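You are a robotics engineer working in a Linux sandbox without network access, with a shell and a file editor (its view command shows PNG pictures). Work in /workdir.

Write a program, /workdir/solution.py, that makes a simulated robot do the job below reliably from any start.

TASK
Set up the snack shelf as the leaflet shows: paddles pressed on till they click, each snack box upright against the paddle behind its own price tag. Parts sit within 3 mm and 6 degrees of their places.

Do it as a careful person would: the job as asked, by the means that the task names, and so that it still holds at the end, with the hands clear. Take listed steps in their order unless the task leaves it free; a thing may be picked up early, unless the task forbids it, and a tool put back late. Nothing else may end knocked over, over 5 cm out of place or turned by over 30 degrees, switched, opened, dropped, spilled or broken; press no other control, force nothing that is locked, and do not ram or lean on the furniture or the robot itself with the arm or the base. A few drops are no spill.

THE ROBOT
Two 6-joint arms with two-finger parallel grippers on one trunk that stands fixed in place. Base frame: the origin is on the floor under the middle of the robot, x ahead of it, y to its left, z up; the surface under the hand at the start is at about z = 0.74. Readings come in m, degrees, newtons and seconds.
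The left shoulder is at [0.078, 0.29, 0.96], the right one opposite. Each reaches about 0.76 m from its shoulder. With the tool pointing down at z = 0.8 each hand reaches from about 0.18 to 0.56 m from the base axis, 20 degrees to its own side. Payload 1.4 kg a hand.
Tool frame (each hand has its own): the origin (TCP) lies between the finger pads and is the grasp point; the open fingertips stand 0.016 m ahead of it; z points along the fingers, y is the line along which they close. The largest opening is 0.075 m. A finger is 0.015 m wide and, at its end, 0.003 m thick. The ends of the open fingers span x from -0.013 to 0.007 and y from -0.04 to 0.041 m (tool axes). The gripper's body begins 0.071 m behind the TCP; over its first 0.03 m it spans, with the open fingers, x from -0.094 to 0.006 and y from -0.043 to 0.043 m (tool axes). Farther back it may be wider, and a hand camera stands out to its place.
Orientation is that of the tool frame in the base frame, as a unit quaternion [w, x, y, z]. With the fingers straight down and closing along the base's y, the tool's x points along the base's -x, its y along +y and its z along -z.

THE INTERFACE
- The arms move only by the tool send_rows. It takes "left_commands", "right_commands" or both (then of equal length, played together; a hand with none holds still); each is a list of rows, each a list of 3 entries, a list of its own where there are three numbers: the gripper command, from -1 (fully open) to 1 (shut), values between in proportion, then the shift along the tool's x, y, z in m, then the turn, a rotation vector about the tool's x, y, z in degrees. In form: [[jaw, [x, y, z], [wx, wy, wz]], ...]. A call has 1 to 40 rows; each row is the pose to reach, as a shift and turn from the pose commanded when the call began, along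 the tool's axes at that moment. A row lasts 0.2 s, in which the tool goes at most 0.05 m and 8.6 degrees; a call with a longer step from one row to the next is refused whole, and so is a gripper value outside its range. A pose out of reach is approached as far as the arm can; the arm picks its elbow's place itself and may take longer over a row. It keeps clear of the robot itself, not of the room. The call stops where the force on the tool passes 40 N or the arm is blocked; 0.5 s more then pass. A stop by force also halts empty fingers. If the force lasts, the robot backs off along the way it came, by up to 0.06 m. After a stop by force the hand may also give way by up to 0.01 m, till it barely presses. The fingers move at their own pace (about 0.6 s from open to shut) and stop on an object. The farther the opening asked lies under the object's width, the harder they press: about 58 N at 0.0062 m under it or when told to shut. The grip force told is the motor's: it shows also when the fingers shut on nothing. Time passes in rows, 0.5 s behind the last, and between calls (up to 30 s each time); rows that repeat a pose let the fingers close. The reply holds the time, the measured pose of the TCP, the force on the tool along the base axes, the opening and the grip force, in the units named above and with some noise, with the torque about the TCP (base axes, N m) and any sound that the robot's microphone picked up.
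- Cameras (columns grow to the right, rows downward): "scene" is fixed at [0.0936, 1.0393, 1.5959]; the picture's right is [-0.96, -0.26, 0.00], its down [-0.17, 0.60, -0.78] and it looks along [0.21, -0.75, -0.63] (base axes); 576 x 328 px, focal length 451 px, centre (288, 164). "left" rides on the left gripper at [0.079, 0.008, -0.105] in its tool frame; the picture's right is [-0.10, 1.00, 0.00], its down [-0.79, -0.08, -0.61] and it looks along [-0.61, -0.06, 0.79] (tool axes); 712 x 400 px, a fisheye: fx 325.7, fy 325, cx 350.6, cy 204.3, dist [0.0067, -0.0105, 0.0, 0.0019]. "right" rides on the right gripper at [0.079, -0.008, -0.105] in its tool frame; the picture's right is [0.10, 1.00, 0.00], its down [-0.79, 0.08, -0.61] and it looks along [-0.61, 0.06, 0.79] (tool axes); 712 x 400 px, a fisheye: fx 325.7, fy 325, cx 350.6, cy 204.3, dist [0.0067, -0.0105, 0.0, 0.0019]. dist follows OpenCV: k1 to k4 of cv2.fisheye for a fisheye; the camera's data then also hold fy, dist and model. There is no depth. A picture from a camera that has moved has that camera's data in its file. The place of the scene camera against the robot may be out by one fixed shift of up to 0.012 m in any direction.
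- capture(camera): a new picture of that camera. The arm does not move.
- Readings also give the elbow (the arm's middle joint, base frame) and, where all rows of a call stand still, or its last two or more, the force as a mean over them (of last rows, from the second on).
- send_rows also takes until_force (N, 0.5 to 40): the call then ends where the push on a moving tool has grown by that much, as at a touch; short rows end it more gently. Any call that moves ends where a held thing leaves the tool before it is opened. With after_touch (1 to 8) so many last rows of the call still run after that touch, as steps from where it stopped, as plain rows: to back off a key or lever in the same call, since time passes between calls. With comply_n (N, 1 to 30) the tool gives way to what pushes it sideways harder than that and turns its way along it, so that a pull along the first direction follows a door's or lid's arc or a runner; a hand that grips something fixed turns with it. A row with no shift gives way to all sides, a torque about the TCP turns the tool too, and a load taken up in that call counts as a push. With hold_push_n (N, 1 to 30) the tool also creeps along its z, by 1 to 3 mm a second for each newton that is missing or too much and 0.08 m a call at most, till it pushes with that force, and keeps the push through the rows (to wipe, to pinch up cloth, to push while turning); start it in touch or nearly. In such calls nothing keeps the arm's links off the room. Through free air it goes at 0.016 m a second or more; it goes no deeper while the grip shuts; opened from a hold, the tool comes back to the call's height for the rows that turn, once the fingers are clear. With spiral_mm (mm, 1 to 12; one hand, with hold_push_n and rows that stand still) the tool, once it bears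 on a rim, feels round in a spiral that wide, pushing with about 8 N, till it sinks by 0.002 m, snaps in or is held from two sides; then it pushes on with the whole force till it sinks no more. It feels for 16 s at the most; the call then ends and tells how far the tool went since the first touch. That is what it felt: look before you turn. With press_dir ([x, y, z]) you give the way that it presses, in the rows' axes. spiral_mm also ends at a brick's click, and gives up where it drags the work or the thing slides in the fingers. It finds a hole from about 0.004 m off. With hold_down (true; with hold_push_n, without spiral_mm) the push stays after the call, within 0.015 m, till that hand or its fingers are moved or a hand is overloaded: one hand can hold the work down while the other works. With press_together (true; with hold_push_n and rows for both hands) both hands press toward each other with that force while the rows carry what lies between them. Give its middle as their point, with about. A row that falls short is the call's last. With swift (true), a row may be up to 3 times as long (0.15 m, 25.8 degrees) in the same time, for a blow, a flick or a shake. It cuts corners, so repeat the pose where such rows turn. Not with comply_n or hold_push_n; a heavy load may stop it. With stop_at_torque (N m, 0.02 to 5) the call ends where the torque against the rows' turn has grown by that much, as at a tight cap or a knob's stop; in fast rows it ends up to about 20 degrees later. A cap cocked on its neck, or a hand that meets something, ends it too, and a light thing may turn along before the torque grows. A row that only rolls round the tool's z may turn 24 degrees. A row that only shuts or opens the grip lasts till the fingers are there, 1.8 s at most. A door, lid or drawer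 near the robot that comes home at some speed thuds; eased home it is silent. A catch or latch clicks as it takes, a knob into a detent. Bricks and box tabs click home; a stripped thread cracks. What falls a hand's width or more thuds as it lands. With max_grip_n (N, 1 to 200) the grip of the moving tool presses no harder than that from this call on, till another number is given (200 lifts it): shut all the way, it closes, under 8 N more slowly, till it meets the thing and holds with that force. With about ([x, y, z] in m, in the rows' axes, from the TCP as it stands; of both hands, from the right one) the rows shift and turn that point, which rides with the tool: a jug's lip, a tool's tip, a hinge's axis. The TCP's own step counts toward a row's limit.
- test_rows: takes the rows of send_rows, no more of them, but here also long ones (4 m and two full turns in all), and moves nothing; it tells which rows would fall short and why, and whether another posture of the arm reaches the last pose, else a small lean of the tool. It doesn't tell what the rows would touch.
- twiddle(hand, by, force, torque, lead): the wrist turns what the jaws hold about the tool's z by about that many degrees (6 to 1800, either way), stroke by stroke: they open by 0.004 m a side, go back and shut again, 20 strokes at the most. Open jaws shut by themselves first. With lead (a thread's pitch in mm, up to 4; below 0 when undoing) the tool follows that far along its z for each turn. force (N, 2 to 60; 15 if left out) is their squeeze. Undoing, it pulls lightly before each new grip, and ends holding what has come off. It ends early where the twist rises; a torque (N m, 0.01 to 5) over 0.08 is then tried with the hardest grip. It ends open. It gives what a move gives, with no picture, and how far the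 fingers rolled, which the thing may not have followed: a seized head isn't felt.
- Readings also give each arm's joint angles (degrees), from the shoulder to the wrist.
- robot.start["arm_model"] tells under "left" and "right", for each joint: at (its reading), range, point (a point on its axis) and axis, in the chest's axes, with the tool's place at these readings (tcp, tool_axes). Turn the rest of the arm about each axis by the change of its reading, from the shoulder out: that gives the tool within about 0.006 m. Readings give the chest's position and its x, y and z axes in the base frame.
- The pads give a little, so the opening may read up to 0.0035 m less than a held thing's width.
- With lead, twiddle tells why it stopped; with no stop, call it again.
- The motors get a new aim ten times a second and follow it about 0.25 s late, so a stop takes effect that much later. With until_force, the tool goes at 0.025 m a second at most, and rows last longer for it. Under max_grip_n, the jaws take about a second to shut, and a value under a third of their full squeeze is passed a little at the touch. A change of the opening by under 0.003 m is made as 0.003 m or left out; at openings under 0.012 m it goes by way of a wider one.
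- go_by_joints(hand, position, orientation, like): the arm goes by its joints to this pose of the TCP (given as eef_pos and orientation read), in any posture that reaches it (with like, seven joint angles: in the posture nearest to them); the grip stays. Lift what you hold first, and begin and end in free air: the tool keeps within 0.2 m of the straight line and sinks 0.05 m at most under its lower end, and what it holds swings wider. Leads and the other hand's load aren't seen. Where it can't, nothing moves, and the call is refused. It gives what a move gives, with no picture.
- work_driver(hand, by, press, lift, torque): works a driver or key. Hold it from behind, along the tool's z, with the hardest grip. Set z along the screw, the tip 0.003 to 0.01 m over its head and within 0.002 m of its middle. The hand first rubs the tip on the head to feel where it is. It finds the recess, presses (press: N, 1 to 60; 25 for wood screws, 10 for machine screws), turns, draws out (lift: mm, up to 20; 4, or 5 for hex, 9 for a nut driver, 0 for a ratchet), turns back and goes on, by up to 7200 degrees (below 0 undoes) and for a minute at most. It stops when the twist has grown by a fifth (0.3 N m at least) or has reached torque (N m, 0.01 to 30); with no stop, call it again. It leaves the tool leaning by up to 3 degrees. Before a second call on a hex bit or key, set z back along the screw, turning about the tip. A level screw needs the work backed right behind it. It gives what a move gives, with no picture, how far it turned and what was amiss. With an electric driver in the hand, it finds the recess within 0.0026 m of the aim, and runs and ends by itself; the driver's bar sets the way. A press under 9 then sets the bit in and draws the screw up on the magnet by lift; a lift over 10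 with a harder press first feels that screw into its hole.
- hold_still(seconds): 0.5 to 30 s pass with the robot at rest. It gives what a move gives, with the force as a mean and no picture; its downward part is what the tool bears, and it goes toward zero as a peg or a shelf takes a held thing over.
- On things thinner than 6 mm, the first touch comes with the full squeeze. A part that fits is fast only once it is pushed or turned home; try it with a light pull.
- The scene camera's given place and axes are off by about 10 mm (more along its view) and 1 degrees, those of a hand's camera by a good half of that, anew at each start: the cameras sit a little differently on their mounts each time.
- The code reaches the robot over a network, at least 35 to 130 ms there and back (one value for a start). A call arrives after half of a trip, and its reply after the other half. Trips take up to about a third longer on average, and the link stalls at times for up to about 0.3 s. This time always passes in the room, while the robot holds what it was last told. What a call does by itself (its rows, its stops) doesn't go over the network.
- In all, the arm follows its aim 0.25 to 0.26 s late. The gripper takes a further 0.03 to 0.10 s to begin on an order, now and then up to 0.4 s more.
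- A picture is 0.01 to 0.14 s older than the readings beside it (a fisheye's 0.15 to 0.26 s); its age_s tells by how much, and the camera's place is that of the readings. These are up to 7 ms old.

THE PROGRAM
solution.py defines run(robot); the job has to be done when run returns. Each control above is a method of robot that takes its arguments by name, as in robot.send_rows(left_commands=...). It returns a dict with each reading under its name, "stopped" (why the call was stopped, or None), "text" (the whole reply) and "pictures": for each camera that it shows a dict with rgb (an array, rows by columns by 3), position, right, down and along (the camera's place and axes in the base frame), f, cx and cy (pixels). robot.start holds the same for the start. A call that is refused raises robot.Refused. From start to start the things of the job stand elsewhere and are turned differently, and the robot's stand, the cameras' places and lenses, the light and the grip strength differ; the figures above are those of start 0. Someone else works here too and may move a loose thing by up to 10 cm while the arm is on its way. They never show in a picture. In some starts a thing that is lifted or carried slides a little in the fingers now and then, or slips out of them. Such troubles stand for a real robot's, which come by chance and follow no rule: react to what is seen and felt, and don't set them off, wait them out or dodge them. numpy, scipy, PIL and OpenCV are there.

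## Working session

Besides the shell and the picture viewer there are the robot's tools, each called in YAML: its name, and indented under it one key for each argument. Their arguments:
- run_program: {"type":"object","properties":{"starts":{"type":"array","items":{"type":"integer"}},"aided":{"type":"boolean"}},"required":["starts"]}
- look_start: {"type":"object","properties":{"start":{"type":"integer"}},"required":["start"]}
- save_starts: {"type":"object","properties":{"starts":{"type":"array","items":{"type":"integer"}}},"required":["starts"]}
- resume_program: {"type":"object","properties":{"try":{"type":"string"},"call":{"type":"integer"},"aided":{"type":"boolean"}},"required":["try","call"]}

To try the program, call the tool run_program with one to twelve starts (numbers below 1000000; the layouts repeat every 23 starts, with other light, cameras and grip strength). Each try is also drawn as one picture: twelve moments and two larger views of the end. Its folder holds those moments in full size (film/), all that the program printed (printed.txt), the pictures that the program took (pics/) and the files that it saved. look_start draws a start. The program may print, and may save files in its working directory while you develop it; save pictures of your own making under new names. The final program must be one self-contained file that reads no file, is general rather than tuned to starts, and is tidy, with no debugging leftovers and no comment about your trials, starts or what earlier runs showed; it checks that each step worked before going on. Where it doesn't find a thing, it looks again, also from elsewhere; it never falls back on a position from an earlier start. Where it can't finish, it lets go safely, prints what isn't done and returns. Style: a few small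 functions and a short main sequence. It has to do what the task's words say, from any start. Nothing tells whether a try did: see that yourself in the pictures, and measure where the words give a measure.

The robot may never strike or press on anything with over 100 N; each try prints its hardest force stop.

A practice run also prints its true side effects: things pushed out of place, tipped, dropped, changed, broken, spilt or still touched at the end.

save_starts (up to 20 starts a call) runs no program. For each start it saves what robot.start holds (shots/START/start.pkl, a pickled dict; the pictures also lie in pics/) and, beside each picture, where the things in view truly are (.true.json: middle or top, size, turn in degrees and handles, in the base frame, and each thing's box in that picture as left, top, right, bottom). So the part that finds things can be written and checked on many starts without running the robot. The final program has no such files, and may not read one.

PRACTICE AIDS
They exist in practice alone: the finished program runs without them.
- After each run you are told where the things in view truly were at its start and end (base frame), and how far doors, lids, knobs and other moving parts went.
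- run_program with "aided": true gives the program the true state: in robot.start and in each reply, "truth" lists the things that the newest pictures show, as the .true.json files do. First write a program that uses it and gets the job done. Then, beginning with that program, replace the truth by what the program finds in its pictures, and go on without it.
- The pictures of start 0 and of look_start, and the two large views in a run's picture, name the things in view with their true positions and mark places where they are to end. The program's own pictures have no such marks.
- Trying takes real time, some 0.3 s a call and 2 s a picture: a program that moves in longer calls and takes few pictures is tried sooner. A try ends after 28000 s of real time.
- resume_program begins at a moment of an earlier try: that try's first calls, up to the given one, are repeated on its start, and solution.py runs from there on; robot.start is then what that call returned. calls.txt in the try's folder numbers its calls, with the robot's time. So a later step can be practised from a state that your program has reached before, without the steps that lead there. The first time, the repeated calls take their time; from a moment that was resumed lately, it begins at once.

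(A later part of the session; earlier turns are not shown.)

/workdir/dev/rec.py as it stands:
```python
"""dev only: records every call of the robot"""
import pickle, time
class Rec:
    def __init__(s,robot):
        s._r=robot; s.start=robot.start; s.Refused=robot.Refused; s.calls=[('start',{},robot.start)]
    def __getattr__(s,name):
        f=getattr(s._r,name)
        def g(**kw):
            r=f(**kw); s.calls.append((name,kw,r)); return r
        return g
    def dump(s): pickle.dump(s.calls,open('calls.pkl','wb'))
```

```bash
cd /workdir; ls; wc -l src/* dev/*.py solution.py
```

```text
dev
pics
runs
shots
solution.py
src
start0
tab.py
v
      0 src/__pycache__
    127 src/a_geo.py
    125 src/b_shape.py
    170 src/c_see.py
    185 src/d_world.py
     34 dev/ba0.py
      3 dev/build.py
     19 dev/cam.py
     38 dev/dims.py
     39 dev/fing.py
     69 dev/fit.py
     10 dev/kerr.py
     49 dev/kin.py
     38 dev/mdl.py
     38 dev/mot.py
     23 dev/off.py
     76 dev/p1.py
     11 dev/rec.py
    140 dev/shp.py
    607 dev/sol.py
     10 dev/sv.py
     14 dev/t1.py
     17 dev/t10.py
     14 dev/t11.py
     37 dev/t12.py
     16 dev/t2.py
      9 dev/t3.py
     24 dev/t4.py
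     14 dev/t5.py
      8 dev/t6.py
     28 dev/t7.py
     15 dev/t8.py
      9 dev/t9.py
     24 dev/u1.py
     19 dev/u2.py
      9 dev/u3.py
     19 dev/v1.py
     19 dev/vw.py
     57 solution.py
   2163 totalwc: src/__pycache__: Is a directory
```

```bash
cd /workdir; cat src/a_geo.py src/b_shape.py
```

```text
"""Sets up the snack shelf: tracks, paddles, dividers, price tags and boxes, in the leaflet's order.

Lengths are in mm and angles in degrees. The world frame is the base frame raised to the table top.
A thing's own frame has its origin under its middle, x along its width and y toward its back.
"""
import copy
import itertools

import cv2
import numpy as np
from scipy.spatial.transform import Rotation

inv, norm = np.linalg.inv, np.linalg.norm
TABLE = 740
SIDE = {'left': 1, 'right': -1}


# ---------------------------------------------------------------- poses

def move(x=0, y=0, z=0):
    x, y, z = np.broadcast_arrays(x, y, z)
    M = np.tile(np.eye(4), x.shape + (1, 1))
    M[..., :3, 3] = np.stack([x, y, z], -1)
    return M


def turn(axis, angle):
    a = np.radians(angle)
    i, j = (axis + 1) % 3, (axis + 2) % 3
    M = np.tile(np.eye(4), np.shape(a) + (1, 1))
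    M[..., i, i] = M[..., j, j] = np.cos(a)
    M[..., j, i], M[..., i, j] = np.sin(a), -np.sin(a)
    return M


def pose_of(step):
    """The pose that a step (shift, rotation vector) stands for."""
    step = np.asarray(step, float)
    M = move(*np.moveaxis(step[..., :3], -1, 0))
    M[..., :3, :3] = Rotation.from_rotvec(np.radians(step[..., 3:])).as_matrix()
    return M


def step_of(M):
    return np.concatenate([M[..., :3, 3], np.degrees(Rotation.from_matrix(M[..., :3, :3]).as_rotvec())], -1)


def carry(M, points):
    return points @ np.swapaxes(M[..., :3, :3], -1, -2) + M[..., None, :3, 3]


def flat(x, y, yaw):
    return move(x, y) @ turn(2, yaw)


def yaw_of(M):
    return np.degrees(np.arctan2(M[..., 1, 0], M[..., 0, 0]))


def unit(v):
    return v / (norm(v, axis=-1, keepdims=True) + 1e-12)


def grid(*axes):
    return np.array(list(itertools.product(*axes)), float)


# ---------------------------------------------------------------- kinematics

LOW, HIGH = np.array([-143, -83, 7, -83, 7, -113]), np.array([168, 113, 170, 83, 173, 113])
DOWN = turn(1, 180)


def links(side, q):
    """The frames of shoulder, elbow, wrist and tool at joint angles q."""
    q = np.moveaxis(q, -1, 0)
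    shoulder = move(60, 300 * side, 220) @ turn(2, -side * q[0]) @ move(20) @ turn(1, q[1])
    elbow = shoulder @ move(z=264) @ turn(1, q[2] - 90)
    wrist = elbow @ move(245, 0, 60) @ turn(1, q[3] - 90)
    tool = wrist @ move(z=-74) @ turn(0, side * (q[4] - 90)) @ turn(2, side * q[5]) @ move(-44, 0, -166.3) @ DOWN
    return shoulder, elbow, wrist, tool


def forward(side, q):
    return links(side, q)[3]


def backward(side, M):
    """Joint angles for the tool pose M; out of reach the arm comes out stretched."""
    x, z = M[..., :3, 0], M[..., :3, 2]
    centre = M[..., :3, 3] - 166.3 * z - 44 * x - [60, 300 * side, 220]
    out = unit(centre * [1, 1, 0])
    across = np.cross([0, 0, 1], out)
    dip = np.arctan2((z * out).sum(-1), z[..., 2]) % (2 * np.pi)
    axis = out * np.cos(dip)[..., None] - np.sin(dip)[..., None] * [0, 0, 1]
    swing = np.arcsin(np.clip((z * across).sum(-1), -1, 1))
    roll = np.arctan2((x * np.cross(z, axis)).sum(-1), (x * axis).sum(-1))
    r, h = (centre * out).sum(-1) - 20 - 74 * np.sin(dip), centre[..., 2] - 74 * np.cos(dip)
    upper, fore = 264, np.hypot(245, 60)
    bend = np.arccos(np.clip((r * r + h * h - upper ** 2 - fore ** 2) / (2 * upper * fore), -1, 1))
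    shoulder = np.arctan2(r, h) - np.arctan2(fore * np.sin(bend), upper + fore * np.cos(bend))
    elbow = bend + np.arctan2(60, 245)
    heading = np.arctan2(out[..., 1], out[..., 0])
    return np.degrees(np.stack([-side * heading, shoulder, elbow, dip - shoulder - elbow,
                                np.pi / 2 + side * swing, -side * roll], -1))


def room(q):
    """Degrees left to the nearest joint limit or to the stretched arm."""
    return np.minimum(np.minimum(q - LOW, HIGH - q).min(-1), q[..., 2] - 28)


def tool_at(point, yaw=0, pitch=0):
    """The tool at point, leaning by pitch from straight down toward the heading yaw."""
    return move(*point) @ turn(2, yaw) @ turn(1, -pitch) @ DOWN


def hand_points(side, gap):
    """Points on the fingers, the gripper's body and the camera, in the tool frame."""
    edges = np.array([[(7, 0, 16), (7, 0, -57)], [(7, 3, 16), (7, 23, -57)], [(-3, 0, 16), (-47, 0, -33)],
                      [(-3, 3, 16), (-47, 12, -33)], [(-47, 5, -33), (-88, 8, -57)]], float)
    along = np.array([0, .1, .2, .33, .5, .75, 1])[:, None, None]
    finger = (edges[:, 0] + along * (edges[:, 1] - edges[:, 0])).reshape(-1, 3) + [0, gap / 2, 0]
    body = grid((-94, -60, -28, 6), (-43, -14, 14, 43), (-60, -90))
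    motor = grid((-44, -74, -14), (-25, 25), (-120, -160, -195))
    camera = grid((73, 98), (8 * side - 11, 8 * side + 11), (-101, -127))
    return np.vstack([finger, finger * [1, -1, 1], body, motor, camera, grid((20, 45), [4 * side], [-110])])


# ---------------------------------------------------------------- what the things look like

NONE, DARK, LIGHT, WHITE, GREY, WOOD, ORANGE, YELLOW, RED, GREEN = range(10)


def rect(a0, a1, b0, b1):
    return [(a0, b0), (a1, b0), (a1, b1), (a0, b1)]


def arc(a, b, radius, angles):
    return [(a + radius * np.cos(t), b + radius * np.sin(t)) for t in np.radians(angles)]


def prism(outline, low, high, colour, axis=2, crease=0., rounding=.5):
    """Edges as (start, end, one face's normal, the other's, (colour, weight as a crease, rounding))."""
    corners = np.array(outline, float)
    sides = np.roll(corners, -1, 0) - corners
    normals = np.insert(unit(sides[:, ::-1] * [1, -1]), axis, 0, 1)
    up, look, edges = np.eye(3)[axis], (colour, crease, rounding), []
    for i, (a, b) in enumerate(zip(np.insert(corners, axis, 0, 1), np.insert(corners + sides, axis, 0, 1))):
        edges += [(a + up * low, b + up * low, normals[i], -up, look),
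                  (a + up * high, b + up * high, normals[i], up, look),
                  (a + up * low, a + up * high, normals[i], normals[i - 1], look)]
    return edges


def block(box, colour, **more):
    return prism(rect(*box[:4]), *box[4:], colour, **more)


def mark(outline, level, colour, axis=2, side=1):
    """The outline of a hole or a print on a face."""
    return [(a, b, out, np.eye(3)[axis] * side, (colour, -1, 0))
            for a, b, out, _, _ in prism(outline, level, level, colour, axis)[::3]]


class Shape:
    """Solid boxes, points along the edges that a camera can see, and points inside with their colour."""

    def __init__(self, boxes, edges, inside=(), spacing=2.5, like=None):
        self.boxes = np.array(boxes, float).reshape(-1, 3, 2)
        self.inside = [(colour, grid(*axes)) for colour, *axes in inside]
        edges = np.array(edges, float)
        counts = np.maximum(1, norm(edges[:, 1] - edges[:, 0], axis=1) // spacing).astype(int)
        self.counts = counts = like.counts if like else counts
        start, end, first, second, look = np.repeat(edges, counts, 0).transpose(1, 0, 2)
        points = start + (end - start) * np.concatenate([(np.arange(n) + .5) / n for n in counts])[:, None]
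        a, b, c = [depth_in(points + .2 * way, self.boxes).max(1) > 0
                   for way in (first - second, second - first, first + second)]
        self.real = real = like.real if like else (look[:, 1] < 0) | ~((a | b) & ~c | a & b)
        self.points, self.along = points[real], unit(end - start)[real]
        self.first, self.second = first[real], second[real]
        self.colour, self.crease, self.rounding = look[real, 0].astype(int), look[real, 1], look[real, 2]

    def outline(self, eye, pick=slice(None)):
        """Edge points as seen from eye: where they are, the way out of the thing, weight and colour."""
        points, first, second, crease = self.points[pick], self.first[pick], self.second[pick], self.crease[pick]
        sight = unit(eye[..., None, :] - points)
        one, two, painted = (sight * first).sum(-1), (sight * second).sum(-1), crease < 0
        corner = np.where(painted[:, None], first, first + second)
        out = unit(np.cross(self.along[pick], sight))
        out *= np.sign((out * corner).sum(-1, keepdims=True))
        rim = (one * two < 0) & ~painted
        weight = np.where(painted, two > .25, np.where(rim, 1, (one > 0) * crease))
        points = points + self.rounding[pick, None] * np.where(rim[..., None], out - corner, -.3 * corner)
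        return points, out, weight, self.colour[pick] * (rim | painted)


def depth_in(points, boxes):
    """How deep each point lies in each box; negative outside."""
    return np.minimum(points[..., None, :] - boxes[..., 0], boxes[..., 1] - points[..., None, :]).min(-1)


LANES, GUIDES = (-90, 0, 90), (-45, 45)
DIM = dict(
    shelf=dict(W=136.85,Y0=-94,Y1=93.8,H=70,sw=25.64,s0=-89.53,s1=-84.53,zr=30,yr=-79.8,zs=39.9,zf=12.5,ws=133.8,wy=89.6,go=5.22,gy=82.7,gz=49,fy=-72.4,fz=33.4,lw=12.1,l0=11.9,l1=26.9,pr=4.2,pz=15,yf=-57,yb=35,zb=2.4),
    track=dict(w=21,y0=-80,y1=80,h=13.5,tw=10.3,t0=59.5,t1=69,H=30,r=.6,hr=4.9,hf=-62.2,hb=30.4,l0=10.75,l1=13.27,ly0=-78,ly1=50.6,rt=1),
    paddle=dict(w=27,y0=-13,y1=-8.7,H=75,sw=16.5,y2=13,sh=24,r=1,z0=0,ow=10.5,o0=-2.5,o1=6.5),
    divider=dict(t=1.5,l=84,H=62,R=14,r=.5),
    tag=dict(w=25,d=2,H=34,r=.5), box=dict(w=33,d=18,H=95,r=.7), block=dict(w=34,d=48,H=14,r=1), rack=dict(w=35,d=60,H=20,r=1,h=4,i=42))
def G(d): return type('G',(),d)


def shelf_shape(d, **k):
    g=G(d); W=g.W
    boxes = [(-W,W,g.Y0,g.Y1,g.zb,g.zf),(-W,W,g.Y0,g.yr,g.zb,g.zr),(-W,W,g.wy,g.Y1,g.zb,g.H),(-W,-g.ws,g.yr,g.wy,g.zb,g.zs),(g.ws,W,g.yr,g.wy,g.zb,g.zs)]
    edges = [edge for box in boxes for edge in block(box, NONE)]
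    for x in GUIDES:
        for box in (x-g.go,x+g.go,g.gy,g.wy,g.zf,g.gz),(x-g.go,x+g.go,g.yr,g.fy,g.zf,g.fz):
            boxes.append(box)
            edges += [edge for edge in block(box, DARK, rounding=0) if edge[0][0] == edge[1][0]]
    for x in LANES:
        edges += mark(rect(x-g.sw,x+g.sw,g.s0,g.s1), g.zr, DARK)
        edges += mark(rect(x-g.lw,x+g.lw,g.l0,g.l1), g.Y0, LIGHT, 1, -1)
        for y in g.yf, g.yb:
            edges += prism(arc(x, y, g.pr, range(0, 360, 45)), g.zf, g.pz, NONE, rounding=0)
    return Shape(boxes, edges, [(GREY, range(-120, 121, 40), range(-70, 71, 35), [12])], **k)


def track_shape(d, **k):
    g=G(d); body, tongue = (-g.w,g.w,g.y0,g.y1,0,g.h),(-g.tw,g.tw,g.t0,g.t1,g.h-1,g.H)
    edges = block(body, DARK, rounding=g.r) + block(tongue, ORANGE, rounding=g.rt)
    for y in g.hf, g.hb:
        edges += mark(arc(0, y, g.hr, range(0, 360, 36)), g.h, DARK)
    edges += mark(rect(g.l0,g.l1,g.ly0,g.ly1), g.h, LIGHT) + mark(rect(-g.l1,-g.l0,g.ly0,g.ly1), g.h, LIGHT)
    return Shape([body, tongue], edges, [(DARK, (-17, 0, 17), range(-70, 41, 22), [8]), (ORANGE, (-5, 5), [64], (20, 26))], **k)


def paddle_shape(d, **k):
    g=G(d); plate, socket = (-g.w,g.w,g.y0,g.y1,g.z0,g.H),(-g.sw,g.sw,g.y1-1,g.y2,0,g.sh)
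    edges = block(plate, WHITE, rounding=g.r) + block(socket, WHITE, crease=.5, rounding=g.r)
    return Shape([plate, socket], edges, [(WHITE, (-20, 0, 20), [-11], (8, 28, 48, 68)), (WHITE, (-10, 10), [7], (8, 18))], **k)


def divider_shape(d, **k):
    g=G(d); outline = [(-g.l,0),(g.l,0)] + arc(g.l-g.R,g.H-g.R,g.R,(0,30,60,90)) + arc(g.R-g.l,g.H-g.R,g.R,(90,120,150,180))
    return Shape([(-g.t,g.t,-g.l,g.l,0,g.H-8),(-g.t,g.t,-g.l+8,g.l-8,0,g.H)], prism(outline,-g.t,g.t,WHITE,0,rounding=g.r),
                 [(WHITE, [0], range(-72, 73, 24), (35, 52))], **k)


def plain_shape(d, colour, crease, **k):
    g=G(d); box = (-g.w,g.w,-g.d,g.d,0,g.H)
    return Shape([box], block(box, colour, crease=crease, rounding=g.r), [(colour, (-.7*g.w,0,.7*g.w),(-.6*g.d,.6*g.d),(.7*g.H,.9*g.H))], **k)
```

```bash
cd /workdir; cat src/c_see.py src/d_world.py
```

```text
# ---------------------------------------------------------------- pictures

class Picture:
    """A hand camera's picture, with the arm's readings at that moment."""

    def __init__(self, arm, shot):
        self.arm, self.q, self.aim, self.gap = arm, arm.q, arm.aim, arm.gap
        self.focal, self.centre = np.array([shot['f'], shot['fy']]), np.array([shot['cx'], shot['cy']])
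        self.dist, self.rgb = shot['dist'], shot['rgb']
        self.forget()

    def forget(self):
        self.maps, self.free = {}, self.beside_hand()

    def camera(self, change=None):
        return self.arm.pose(change, self) @ self.arm.mount(change)

    def project(self, points):
        radius = np.hypot(points[..., 0], points[..., 1]) + 1e-9
        angle = np.arctan2(radius, points[..., 2])
        bent = angle * np.polyval([*self.dist[::-1], 1], angle * angle)
        return points[..., :2] * (bent / radius)[..., None] * self.focal + self.centre

    def beside_hand(self):
        rows, columns = np.indices(self.rgb.shape[:2])
        free = (np.hypot(columns - self.centre[0], rows - self.centre[1]) < 340).astype(np.uint8)
        free[[0, -1]] = free[:, [0, -1]] = 0
        half, view = self.gap / 2, inv(self.arm.mount())
        parts = [[(7, 0, 16), (7, 3, 16), (-3, 0, 16), (7, 0, -20), (7, 10.5, -20), (-35, 0, -20)],
                 [(7, 0, -20), (7, 10.5, -20), (-35, 0, -20), (7, 0, -57), (7, 25, -57), (-80, 0, -57)],
                 grid((-90, 8), (-half, 25), (-55, -72))]
        for part, side in itertools.product(parts, (-1, 1)):
            corners = (np.array(part) + [0, half, 0]) * [1, side, 1]
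            dense = np.linspace(corners[:, None], corners[None], 5).reshape(-1, 3)
            cv2.fillConvexPoly(free, cv2.convexHull(self.project(carry(view, dense)).astype(np.int32)), 0)
        return cv2.erode(free, np.ones((7, 7))) > 0

    def cached(self, key, make):
        if key not in self.maps:
            self.maps[key] = make()
        return self.maps[key]

    def smooth(self):
        return self.cached('smooth', lambda: cv2.GaussianBlur(self.rgb.astype(np.float32), (0, 0), .6))

    def edges(self, blur):
        """Edge strength and direction (as a doubled angle), spread over blur pixels."""
        def sharp():
            image = np.log(cv2.GaussianBlur(self.rgb.astype(np.float32), (0, 0), 1) + 25)
            x, y = cv2.Sobel(image, -1, 1, 0, scale=1 / 8), cv2.Sobel(image, -1, 0, 1, scale=1 / 8)
            xx, yy, xy = (x * x).mean(2), (y * y).mean(2), (x * y).mean(2)
            size = np.maximum(np.sqrt(xx + yy) - .004, 0)
            return np.dstack([xx - yy, 2 * xy]) * (size / (size + .015) / (xx + yy + 1e-9) * self.free)[..., None]
        return self.cached(('edges', blur), lambda: (cv2.GaussianBlur(self.cached('sharp', sharp), (0, 0), blur)
                                                     * max(1, blur / 1.5)).astype(np.float16))

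    def colours(self):
        """For each pixel and each colour of the job, how well it fits, from 0 to 255."""
        def make():
            red, green, blue = np.moveaxis(np.log(self.smooth() + 12) - self.arm.table_colour, -1, 0)
            light, warm, leafy = (red + green + blue) / 3, red - blue, green - (red + blue) / 2
            ramp = lambda value, low, high: np.clip((value - low) / (high - low), 0, 1)
            fits = [0 * light, ramp(light, .3, -2.2), ramp(light, -2.2, .3), 0*light,0*light,0*light,0*light,0*light,0*light,0*light]
            return (np.dstack(fits) * 255).astype(np.uint8)
        return self.cached('colours', make)

    def at(self, pixels):
        height, width = self.free.shape
        pixels = np.rint(pixels).astype(int)
        return pixels[..., 1].clip(0, height - 1), pixels[..., 0].clip(0, width - 1)

    def lines(self, M, points, along, out):
        """Pixels of edge points, the outward normals there, and the pixels per mm of edge."""
        pixels, ahead, aside = [self.project(carry(M, p)) for p in (points, points + .1 * along, points + .1 * out)]
        normal = unit(ahead - pixels)[..., ::-1] * [-1, 1]
        return pixels, normal * np.sign(((aside - pixels) * normal).sum(-1, keepdims=True)), norm(ahead - pixels, axis=-1) * 10

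    def response(self, pixels, normal, colour, blur):
        """How much the picture looks like the edges drawn at these pixels."""
        field, x, y = self.edges(blur)[self.at(pixels)], normal[..., 0], normal[..., 1]
        inner, outer = [self.colours()[(*self.at(pixels + side * (blur + .5) * normal), colour)] / 255 for side in (-1, 1)]
        return field[..., 0] * (x * x - y * y) + field[..., 1] * 2 * x * y + np.clip(inner - outer, -.4, .6)

    def nearest_edges(self, pixels, normal, colour, spread):
        """Offset to the nearest fitting edge along each normal, and its strength."""
        offsets = np.arange(-int(5 * spread + 5), int(5 * spread + 5) + 1) / 2
        probes = pixels[:, None] + normal[:, None] * offsets[:, None]
        rows = [(probes + normal[:, None, ::-1] * [k, -k]).astype(np.float32) for k in (-1.5, 0, 1.5)]
        profile = sum(cv2.remap(self.smooth(), row, None, cv2.INTER_CUBIC) for row in rows) / 3
        slope = np.sqrt(((profile[:, 2:] - profile[:, :-2]) ** 2).mean(-1))
        tint = self.colours()[(*self.at(probes), colour[:, None])] / 255
        a, b, c, offsets = slope[:, :-2], slope[:, 1:-1], slope[:, 2:], offsets[2:-2]
        strength = np.maximum(b - 1.5, 0) * (b >= a) * (b > c) * (tint[:, :-4] - tint[:, 4:] > -.02)
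        strength /= strength + 4
        best = np.arange(len(b)), (strength * np.exp(-.5 * (offsets / spread) ** 2)).argmax(1)
        a, b, c = a[best], b[best], c[best]
        return offsets[best[1]] + .25 * (a - c) / np.minimum(a - 2 * b + c, -1e-6) * (strength[best] > 0), strength[best]


def hidden(points, eye, solids):
    """Which points lie behind one of the solids (pairs of pose and boxes), seen from eye."""
    views = inv(np.array([pose for pose, boxes in solids for _ in boxes]))
    boxes = np.concatenate([boxes for _, boxes in solids])[:, None]
    start = carry(views, points)
    rate = 1 / (carry(views, eye[None]) - start + 1e-9)
    a, b = (boxes[..., 0] + .3 - start) * rate, (boxes[..., 1] - .3 - start) * rate
    enter, leave = np.minimum(a, b).max(-1), np.maximum(a, b).min(-1)
    return ((enter < leave) & (leave > 0) & (enter < 1)).any(0)


class Fit:
    """Fits a shape's pose in the camera's frame to the edges of a picture, from a guess and its covariance."""

    def __init__(self, picture, shape, guess, doubt, others=()):
        self.picture, self.shape, self.guess, self.doubt = picture, shape, guess, doubt
        self.others, self.pose, self.support, self.amount = list(others), guess, 0, 0
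        if self.choose_points():
            spread = np.sqrt(np.median(((self.slopes() @ doubt) * self.slopes()).sum(1)))
            if spread > 1:
                self.pose = self.guess @ pose_of(self.scatter(spread))
            if self.choose_points():
                self.polish()

    def choose_points(self):
        picture, shape, eye = self.picture, self.shape, inv(self.pose)[:3, 3]
        points, out, weight, colour = shape.outline(eye)
        pixels, _, scale = picture.lines(self.pose, points, shape.along, out)
        seen = np.flatnonzero((weight > 0) & picture.free[picture.at(pixels)])
        if len(seen):
            seen = seen[~hidden(carry(self.pose, shape.points[seen]), np.zeros(3), [(self.pose, shape.boxes)] + self.others)]
        self.seen, self.edge, self.colour = seen, (points[seen], shape.along[seen], out[seen]), colour[seen]
        self.weight = (weight * np.minimum(1, scale / 1.6))[seen]
        return self.weight.sum() > 8

    def slopes(self):
        """How far each edge point moves along its normal, for each component of a step."""
        pixels, normal, _ = self.picture.lines(self.pose, *self.edge)
        moved = self.picture.project(carry(self.pose @ pose_of(np.eye(6) * .01), self.edge[0]))
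        return ((moved - pixels) * normal).sum(-1).T * 100

    def scatter(self, spread):
        """The best step among ever closer random trials."""
        rng, mean, scatter = np.random.default_rng(0), np.zeros(6), self.doubt * 2
        few = rng.permutation(len(self.seen))[:220]
        _, normal, _ = self.picture.lines(self.pose, *[part[few] for part in self.edge])
        for blur in np.repeat([b for b in (8, 4, 2, 1) if b < 1.5 * spread], 3):
            steps = rng.multivariate_normal(mean, scatter, 250)
            pixels = self.picture.project(carry(self.guess @ pose_of(steps), self.edge[0][few]))
            merit = self.picture.response(pixels, normal, self.colour[few], blur) @ self.weight[few]
            merit -= .3 * (steps @ inv(self.doubt) * steps).sum(1)
            best = steps[np.argsort(-merit)[:25]]
            mean, scatter = best.mean(0), np.cov(best.T) * 1.3 + scatter * .08
        return mean

    def polish(self):
        for spread in 2, 1.5, 1, 1:
            pixels, normal, _ = self.picture.lines(self.pose, *self.edge)
            offset, strength = self.picture.nearest_edges(pixels, normal, self.colour, spread)
            slopes, so_far, step = self.slopes(), step_of(inv(self.guess) @ self.pose), np.zeros(6)
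            for _ in range(4):
                weight = self.weight * strength / (1 + ((offset - slopes @ step) / (.7 * spread)) ** 2) ** 2
                self.sureness, pull = slopes.T @ (slopes * weight[:, None]), slopes.T @ (weight * offset)
                step = np.linalg.solve(self.sureness + inv(self.doubt), pull - inv(self.doubt) @ so_far)
            self.pose, self.pull = self.pose @ pose_of(step), pull - self.sureness @ step
        self.matched = (strength > .1) & (abs(offset - slopes @ step) < 1)
        self.amount = self.weight.sum()
        self.support = self.weight @ self.matched / self.amount
        self.surprise = np.sqrt((so_far + step) @ inv(self.doubt) @ (so_far + step))


# ---------------------------------------------------------------- where things are

# An arm's errors: joint offsets, their drift, sag under gravity, give under the motors' push, base shift, camera mount.
OFFSET, DRIFT, SAG, GIVE, BASE, MOUNT = np.split(np.arange(31), [6, 12, 16, 22, 25])
USUAL = np.r_[np.zeros(12), 0, -.2, 1.4, 1, -.4, -.1, -.1, -.1, -.1, -.1, np.zeros(9)]
WANDER = np.array([.12, .15, .15, .2, .2, .2])
SPREAD = np.r_[2, 2.5, 2.5, 3, 3, 3, WANDER, .1, .15, .5, .8, [.12] * 6, 2, 2, 2, 5, 5, 9, .7, .7, .7]
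ON_TABLE = np.array([1, 1, 0, 0, 0, 1])
MODEL_ERROR = np.diag([.15, .15, .15, .1, .1, .1]) ** 2


class World:
    """One Kalman filter over both arms' errors and the poses of all things."""

    def __init__(self):
        self.members, self.things, self.doubt = [], [], np.zeros((0, 0))

    def enrol(self, member, spread):
        member.slots = len(self.doubt) + np.arange(len(spread))
        self.members.append(member)
        self.doubt = np.pad(self.doubt, (0, len(spread)))
        self.unsettle(member.slots, np.diag(spread) ** 2)

    def unsettle(self, slots, doubt):
        self.doubt[slots] = self.doubt[:, slots] = 0
        self.doubt[np.ix_(slots, slots)] = doubt

    def fade(self, slots, kept, spread):
        self.doubt[slots] *= kept[:, None]
        self.doubt[:, slots] *= kept
        self.doubt[slots, slots] += (1 - kept ** 2) * spread ** 2

    def view(self, picture, thing):
        """The thing in the camera's frame, and how that changes with the filter's state."""
        slots = np.unique(np.r_[picture.arm.slots, thing.chain()])
        change = np.vstack([np.zeros(len(self.doubt)), np.eye(len(self.doubt))[slots] * .01])
        poses = inv(picture.camera(change)) @ thing.pose(change)
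        slopes = np.zeros((6, len(self.doubt)))
        slopes[:, slots] = step_of(inv(poses[0]) @ poses[1:]).T * 100
        return poses[0], slopes

    def solids(self, frame, but):
        return [(frame @ thing.pose(), thing.shape.boxes) for thing in self.things if thing is not but]

    def fit(self, picture, thing):
        guess, slopes = self.view(picture, thing)
        return Fit(picture, thing.shape, guess, slopes @ self.doubt @ slopes.T + MODEL_ERROR,
                   self.solids(inv(picture.camera()), thing))

    def learn(self, picture, thing, fit):
        soften = inv(np.eye(6) + fit.sureness @ MODEL_ERROR)
        sureness, pull, done = soften @ fit.sureness, soften @ fit.pull, np.zeros(len(self.doubt))
        for _ in range(2):
            now, slopes = self.view(picture, thing)
            gain = self.doubt @ slopes.T @ inv(np.eye(6) + sureness @ slopes @ self.doubt @ slopes.T)
            change = gain @ (pull - sureness @ (step_of(inv(fit.pose) @ now) - slopes @ done))
            for member in self.members:
                member.shift((change - done)[member.slots])
            done = change
        self.doubt -= gain @ sureness @ slopes @ self.doubt
        self.doubt = (self.doubt + self.doubt.T) / 2

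    def measure(self, picture, thing, least=.45):
        """Corrects the estimates by what the picture shows of the thing; tells whether it was seen."""
        fit = self.fit(picture, thing)
        seen = fit.support > least and fit.surprise < 6
        if seen:
            self.learn(picture, thing, fit)
        return seen


class Thing:
    """A shape at a pose that is kept relative to its bearer: the table (None), another thing or an arm."""

    def __init__(self, world, name, shape, local, spread, bearer=None):
        self.world, self.name, self.shape, self.local, self.bearer = world, name, shape, local, bearer
        world.enrol(self, spread)

    def pose(self, change=None):
        local = self.local if change is None else self.local @ pose_of(change[..., self.slots])
        return local if self.bearer is None else self.bearer.pose(change) @ local

    def chain(self):
        return self.slots if self.bearer is None else np.r_[self.slots, self.bearer.chain()]

    def shift(self, step):
        self.local = self.local @ pose_of(step)

    def put(self, bearer, local, spread, axes=np.eye(4)):
        """Starts the estimate anew; spread is given along axes, which are in the bearer's frame."""
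        self.bearer, self.local = bearer, local
        back = np.kron(np.eye(2), local[:3, :3].T @ axes[:3, :3])
        self.world.unsettle(self.slots, back @ np.diag(spread) ** 2 @ back.T)


class Linkage:
    """An arm's readings and what is known of their errors."""

    def __init__(self, world, name, start):
        self.world, self.name, self.side, self.errors = world, name, SIDE[name], USUAL.copy()
        world.enrol(self, SPREAD)
        self.read(start)
        self.aim, self.table_colour = self.q, np.log([165, 185, 200])
        shot = start['pictures'][name]
        camera = move(*np.array(shot['position']) * 1000 - [0, 0, TABLE])
        camera[:3, :3] = Rotation.from_matrix(np.c_[shot['right'], shot['down'], shot['along']]).as_matrix()
        self.bracket = inv(forward(self.side, self.q)) @ camera

    def read(self, reply):
        """Takes the joint angles, sharpened by the finer reading of the tool's pose."""
        tool = move(*np.array(reply[self.name + '_eef_pos']) * 1000 - [0, 0, TABLE])
        tool[:3, :3] = Rotation.from_quat(np.roll(reply[self.name + '_orientation'], -1)).as_matrix()
        q, trust = np.delete(reply[self.name + '_joint angles'], 2), np.repeat([.3, .6], 3)
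        back = inv(forward(self.side, q))
        slopes = step_of(back @ forward(self.side, q + np.eye(6) * .01)) * 100 * trust
        self.q = q + np.linalg.solve(slopes @ slopes.T + np.eye(6), slopes @ (trust * step_of(back @ tool)))
        self.gap = reply[self.name + '_finger_gap'] * 1000

    def misreading(self, q, errors):
        """What to add to joint readings to get the true angles."""
        upper, fore, dip = np.radians(np.moveaxis(np.cumsum(q[..., 1:4], -1), -1, 0))
        wrist = 1.6 * np.sin(dip)
        elbow = wrist + 5.2 * np.sin(fore - .24)
        loads = np.stack([elbow + 8.6 * np.sin(upper), elbow, wrist, .5 * np.cos(dip) * -np.cos(np.radians(q[..., 4]))], -1)
        return errors[..., OFFSET] + errors[..., DRIFT] + (errors[..., SAG] * loads) @ np.eye(6)[1:5]

    def pose(self, change=None, moment=None):
        """The tool's true pose, now or at the moment of a picture."""
        moment, errors = moment or self, self.errors + (0 if change is None else change[..., self.slots])
        q = moment.q + self.misreading(moment.q, errors) + errors[..., GIVE] * np.clip(moment.aim - moment.q, -2, 2)
        return move(*np.moveaxis(errors[..., BASE], -1, 0)) @ forward(self.side, q)

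    def joints_for(self, tool):
        """The readings at which the tool truly has this pose."""
        true = backward(self.side, move(*-self.errors[BASE]) @ tool)
        return true - self.misreading(true - self.errors[OFFSET], self.errors)

    def mount(self, change=None):
        return self.bracket @ pose_of(self.errors[MOUNT] + (0 if change is None else change[..., self.slots[MOUNT]]))

    def chain(self):
        return self.slots

    def shift(self, step):
        self.errors = self.errors + step

    def drift(self, moved):
        kept = np.full(6, np.exp(-norm(moved) / 30))
        self.errors[DRIFT] *= kept
        self.world.fade(self.slots[DRIFT], kept, WANDER)


def finger_shape(gap):
    outer = [(7, 3.8, 9.2), (6.9, 5.2, 1.2), (7, 7.6, -12.7), (7, 11, -20.8), (6.8, 16.6, -33.8), (6.7, 21.3, -44.8)]
    inner = [(-2.6, 0, 14.5), (-16.3, .3, 2.2), (-29.5, 1.1, -13.8), (-46.8, 2.3, -32.8)]
    edges = []
    for (line, out), side in itertools.product([(outer, 1), (inner, -1)], (-1, 1)):
        line = (np.array(line) + [0, gap / 2, 0]) * [1, side, 1]
        edges += [(a, b, (0, side * out, 0), (1, 0, 0), (DARK, -1, 0)) for a, b in zip(line, line[1:])]
    return Shape([(0, 0, 0, 0, 0, 0)], edges, spacing=1.2)


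def calibrate_mount(world, pictures):
    """Finds the camera's place on the hand from the fingers, which stand out in the mean of some pictures."""
    mean = copy.copy(pictures[-1])
    mean.rgb, mean.maps = np.mean([picture.rgb for picture in pictures], 0), {}
    mean.free = np.ones_like(mean.free)
    fingers = Thing(world, 'fingers', finger_shape(mean.gap), np.eye(4), np.zeros(6), mean.arm)
    return world.measure(mean, fingers)


def likeness(shape, poses, pictures, blur, count=100):
    """How well the shape at each pose agrees with the edges and colours of the pictures."""
    few = np.linspace(0, len(shape.points) - 1, count).astype(int)
    total, amount = np.zeros(len(poses)), np.zeros(len(poses))
    for picture in pictures:
        M = inv(picture.camera()) @ poses
        points, out, weight, colour = shape.outline(inv(M)[:, :3, 3], few)
        pixels, normal, scale = picture.lines(M, points, shape.along[few], out)
        weight = weight * np.minimum(1, scale / 1.6) * picture.free[picture.at(pixels)]
        total += (weight * picture.response(pixels, normal, colour, blur)).sum(1)
        amount += weight.sum(1)
    return total / (amount + .15 * count)
```

```bash
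cd /workdir; cat solution.py; for f in dev/off.py dev/sv.py dev/v1.py dev/rec.py dev/vw.py dev/build.py; do echo "## $f"; cat $f; done
```

```text
import sys; sys.path[:0]=['/workdir/dev','/workdir/src']
from a_geo import *
from rec import Rec
import pickle
EDGE=np.array([[-.5,-1.9,-1.05,-.85,-.9,-.85],[.5,1.35,1.1,.8,.9,.85]])
LOG=[]
class Arm:
    def __init__(s,robot,name):
        s.robot,s.name,s.side=robot,name,SIDE[name]; s.read(robot.start); s.aim=s.q.copy(); s.jaw=-1; s.way=np.zeros(6)
    def read(s,r):
        w,x,y,z=r[s.name+'_orientation']; M=move(*np.array(r[s.name+'_eef_pos'])*1e3-[0,0,TABLE]); M[:3,:3]=Rotation.from_quat([x,y,z,w]).as_matrix()
        q=np.delete(r[s.name+'_joint angles'],2); F=inv(forward(s.side,q)); J=step_of(F@forward(s.side,q+np.eye(6)*.01)).T*100
        W=np.array([.3,.3,.3,.6,.6,.6]); s.q=q+np.linalg.solve(J.T@(J*W[:,None]**2)+np.eye(6),J.T@(W**2*step_of(F@M))); s.M=M
        s.gap=r[s.name+'_finger_gap']*1e3; s.reply=r
    def run(s,aims,**kw):
        path=[]; at=s.aim
        for a in aims:
            P=forward(s.side,np.linspace(at,a,9)); d=step_of(inv(P[:-1])@P[1:])*8; n=int(max(norm(d[:,:3],axis=1).max()/46,norm(d[:,3:],axis=1).max()/8))+1
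            path+=list(np.linspace(at,a,n+1)[1:]); at=a
        for k in range(0,len(path),40):
            st=step_of(inv(forward(s.side,s.aim))@forward(s.side,np.array(path[k:k+40])))
            r=s.robot.send_rows(**{s.name+'_commands':[[s.jaw,(v[:3]/1e3).tolist(),v[3:].tolist()] for v in st]},**kw); s.aim=path[k:k+40][-1]; s.read(r)
            if r['stopped']: print('STOP',r['stopped'])
    def go(s,q):
        s.way=np.sign(q-s.q); a=q+np.where(s.way>0,EDGE[1],EDGE[0])*.8; s.run([a,a])
    def nudge(s,M,W):
        F=forward(s.side,s.q); err=lambda A:np.concatenate([A[...,:3,3]-F[:3,3],step_of(A@inv(F))[...,3:]],-1)
        J=err(forward(s.side,s.q+np.eye(6)*.01)).T*100*W[:,None]; e=err(M)*W; base=np.array([2,2,2,1,1,1.]); lam=base.copy()
        for _ in range(3):
            dq=np.linalg.solve(J.T@J+np.diag(lam**2),J.T@e); lam=np.where(dq*s.way<0,base*np.array([1.5,3,3,1.5,1.5,1.5]),lam)
        dq[abs(dq)<.04]=0; way=np.where(dq==0,s.way,np.sign(dq)); edge=np.where(way>0,EDGE[1],EDGE[0])
        slack=(s.aim-s.q)*way; hold=np.where(way==s.way,np.maximum(slack,abs(edge)*.75),abs(edge)*.75)
        a=np.where(dq==0,s.aim,s.q+dq+hold*way); q0=s.q; s.way=way; s.run([a,a]); LOG.append(('n',s.name,q0,dq,a,s.q))
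        F=forward(s.side,s.q); return err(M)
    def shot(s,tag):
        r=s.robot.capture(camera=s.name); LOG.append(('pic',s.name,tag,s.q,s.aim,s.gap,r['pictures'][s.name],r.get('truth'),s.M))
SURVEY=[(380,70,230,-15,15),(420,-30,215,-35,25),(300,110,215,-60,0),(290,250,215,0,0),(300,470,215,15,0),(480,450,235,5,18),(500,230,240,0,22),(500,80,225,-15,28),(450,200,200,-75,12),(420,330,190,50,10)]
PARK=(230,420,225,0,0)
def at(s,v): return backward(s,tool_at((v[0],v[1]*s,v[2]),v[3]*s,v[4]))
def run(robot):
    np.set_printoptions(precision=1,suppress=True,linewidth=190)
    A=[Arm(robot,h) for h in SIDE]
    for a in A: a.go(at(a.side,PARK))
    for a in A:
        for v in SURVEY: a.go(at(a.side,v)); a.shot('survey')
        if a.side>0: a.go(backward(1,tool_at((520,60,230),-8,52))); a.shot('leaflet')
        M=tool_at((500,60*a.side,150),0,25); qt=backward(a.side,M); a.go(qt)
        for n in (1,4):
            way=np.sign(qt-backward(a.side,move(z=15)@M)); way[[0,4,5]]=1; way[2]=-1; aim=qt+np.where(way>0,EDGE[1],EDGE[0])*.8
            for k in range(6):
                back=aim-way*(EDGE[1]-EDGE[0]+np.array([.4,1.2,.9,1.2,.6,.6])); a.run([back,back]+list(np.linspace(back,aim,n+3)[3:])+[aim]); LOG.append(('ilc',a.name,n,aim,a.q,qt,forward(a.side,a.q)[:3,3]-M[:3,3]))
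                if k>0: aim=aim+(qt-a.q)*.8
        a.go(at(a.side,PARK))
    pickle.dump(LOG,open('log.pkl','wb'))
if __name__=='__main__':
    for v in SURVEY+[PARK]: print(at(1,v).round(),room(at(1,v)))
    print(room(backward(1,tool_at((520,60,230),-8,52))))
## dev/off.py
"""offline helpers"""
import build
from sol import *
import sol, pickle, time, sv
from vw import grid as sheet
np.set_printoptions(precision=1,suppress=True,linewidth=190)
LYING=move(0,37.5,13)@turn(0,90)
def truepose(t):
    M=move(t['centre'][0]*1e3,t['centre'][1]*1e3,round(t['foot_top_z'][0]*1e3-740))@turn(2,t['yaw'])
    return M@LYING if t['tilt']>45 and 'paddle' in t['name'] else M
def load(n):
    w=World(); st=pickle.load(open(f'/workdir/shots/{n}/start.pkl','rb')); arms={h:Linkage(w,h,st) for h in SIDE}; P=[]; tr={}
    for l in sv.pics(n):
        a=arms[l[1]]; a.q,a.aim,a.gap=l[3:6]
        for t in l[7]: tr[(t['name'],tuple(np.round(t['centre'],2)))]=t
        if l[2]=='survey': P.append(Picture(a,l[6]))
    return w,arms,P,[(t['name'],truepose(t)) for t in tr.values()]
def draw(p,fits,f=1.5,crop=None,g=1):
    im=cv2.resize((255*(p.rgb/255.)**g).astype(np.uint8),None,fx=f,fy=f,interpolation=cv2.INTER_CUBIC)
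    for F in fits:
        if not hasattr(F,'matched'): continue
        for u,m in zip(p.project(carry(F.pose,F.edge[0])),F.matched): cv2.circle(im,tuple(np.round((u+.5)*f*16-8).astype(int).tolist()),12,(0,255,0) if m else (255,0,0),-1,cv2.LINE_AA,4)
    return im if crop is None else im[int(crop[1]*f):int(crop[3]*f),int(crop[0]*f):int(crop[2]*f)]
## dev/sv.py
import pickle,glob,sys,numpy as np,cv2
from vw import grid as sheet
def runs(): return sorted(glob.glob('/workdir/runs/009_start*/log.pkl')+glob.glob('/workdir/runs/01[01]_start*/log.pkl'),key=lambda f:int(f.split('start')[1].split('/')[0]))
def pics(n):
    f=[f for f in runs() if f'start{n}/' in f][0]
    return [l for l in pickle.load(open(f,'rb')) if l[0]=='pic']
def starts(): return [int(f.split('start')[1].split('/')[0]) for f in runs()]
if __name__=='__main__':
    if sys.argv[1]=='leaf': sheet([[l for l in pics(n) if l[2]=='leaflet'][0][6]['rgb'][:260,60:660][::-1,::-1].copy() for n in starts()],4,f=.66)
    else: sheet([l[6]['rgb'] for l in pics(sys.argv[1]) if l[2]=='survey'],4,f=.6)
## dev/v1.py
from off import *
import sys
SH=shelf_shape(DIM['shelf']); out={}
for n in eval(sys.argv[1]):
    t0=time.time(); w,arms,P,tr=load(n); S0=[M for k,M in tr if k.endswith('shelf')][0]
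    for a in arms.values():
        ps=[p for p in P if p.arm is a]; a.q,a.aim=ps[-1].q,ps[-1].aim; ok=calibrate_mount(w,ps); print(n,a.name,ok,a.errors[MOUNT],end=' ')
    for p in P: p.forget()
    sh=Thing(w,'shelf',SH,S0,ON_TABLE*.5+.1); w.things.append(sh); ims=[]; print()
    for rep in range(2):
      o=[]; q=0
      for p in P:
        p.arm.drift(p.q-q); q=p.q; F=w.fit(p,sh)
        if F.amount>60: o.append(f'{F.support:.2f}/{F.surprise:.0f}')
        if F.support>.45 and F.amount>60 and F.surprise<6: w.learn(p,sh,F)
        if rep: ims.append(draw(p,[F],.6))
      print(' '.join(o))
    for a in arms.values(): print(a.errors[OFFSET],a.errors[SAG],a.errors[GIVE],a.errors[BASE],a.errors[MOUNT])
    print(time.time()-t0); sheet(ims,4)
## dev/rec.py
"""dev only: records every call of the robot"""
import pickle, time
class Rec:
    def __init__(s,robot):
        s._r=robot; s.start=robot.start; s.Refused=robot.Refused; s.calls=[('start',{},robot.start)]
    def __getattr__(s,name):
        f=getattr(s._r,name)
        def g(**kw):
            r=f(**kw); s.calls.append((name,kw,r)); return r
        return g
    def dump(s): pickle.dump(s.calls,open('calls.pkl','wb'))
## dev/vw.py
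import pickle, cv2, numpy as np, sys
def load(run): 
    import glob
    return pickle.load(open(glob.glob(f'/workdir/runs/{run}*/log.pkl')[0],'rb'))
def grid(ims,cols,out='/workdir/v/a.png',f=1):
    ims=[cv2.resize(i,None,fx=f,fy=f,interpolation=cv2.INTER_CUBIC if f>1 else cv2.INTER_AREA) if f!=1 else i for i in ims]
    H=max(i.shape[0] for i in ims);W=max(i.shape[1] for i in ims)
    ims=[np.pad(i,((0,H-i.shape[0]),(0,W-i.shape[1]),(0,0))) for i in ims]
    while len(ims)%cols: ims.append(ims[0]*0)
    g=np.vstack([np.hstack(ims[r:r+cols]) for r in range(0,len(ims),cols)])
    cv2.imwrite(out,np.ascontiguousarray(g[:,:,::-1]))
if __name__=='__main__':
    L=load(sys.argv[1]); idx=eval(sys.argv[2]); cols=int(sys.argv[3]); f=float(sys.argv[4])
    crop=eval(sys.argv[5]) if len(sys.argv)>5 else (0,0,712,400)
    ims=[]
    for i in idx:
        im=L[i]['pic']['rgb'][crop[1]:crop[3],crop[0]:crop[2]].copy()
        cv2.putText(im,str(i),(3,12),0,.4,(255,0,255),1); ims.append(im)
    grid(ims,cols,f=f,out=sys.argv[6] if len(sys.argv)>6 else '/workdir/v/a.png')
## dev/build.py
import glob,sys
src=''.join(open(f).read() for f in sorted(glob.glob('/workdir/src/[a-z]_*.py')))
open('/workdir/dev/sol.py','w').write(src)
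```

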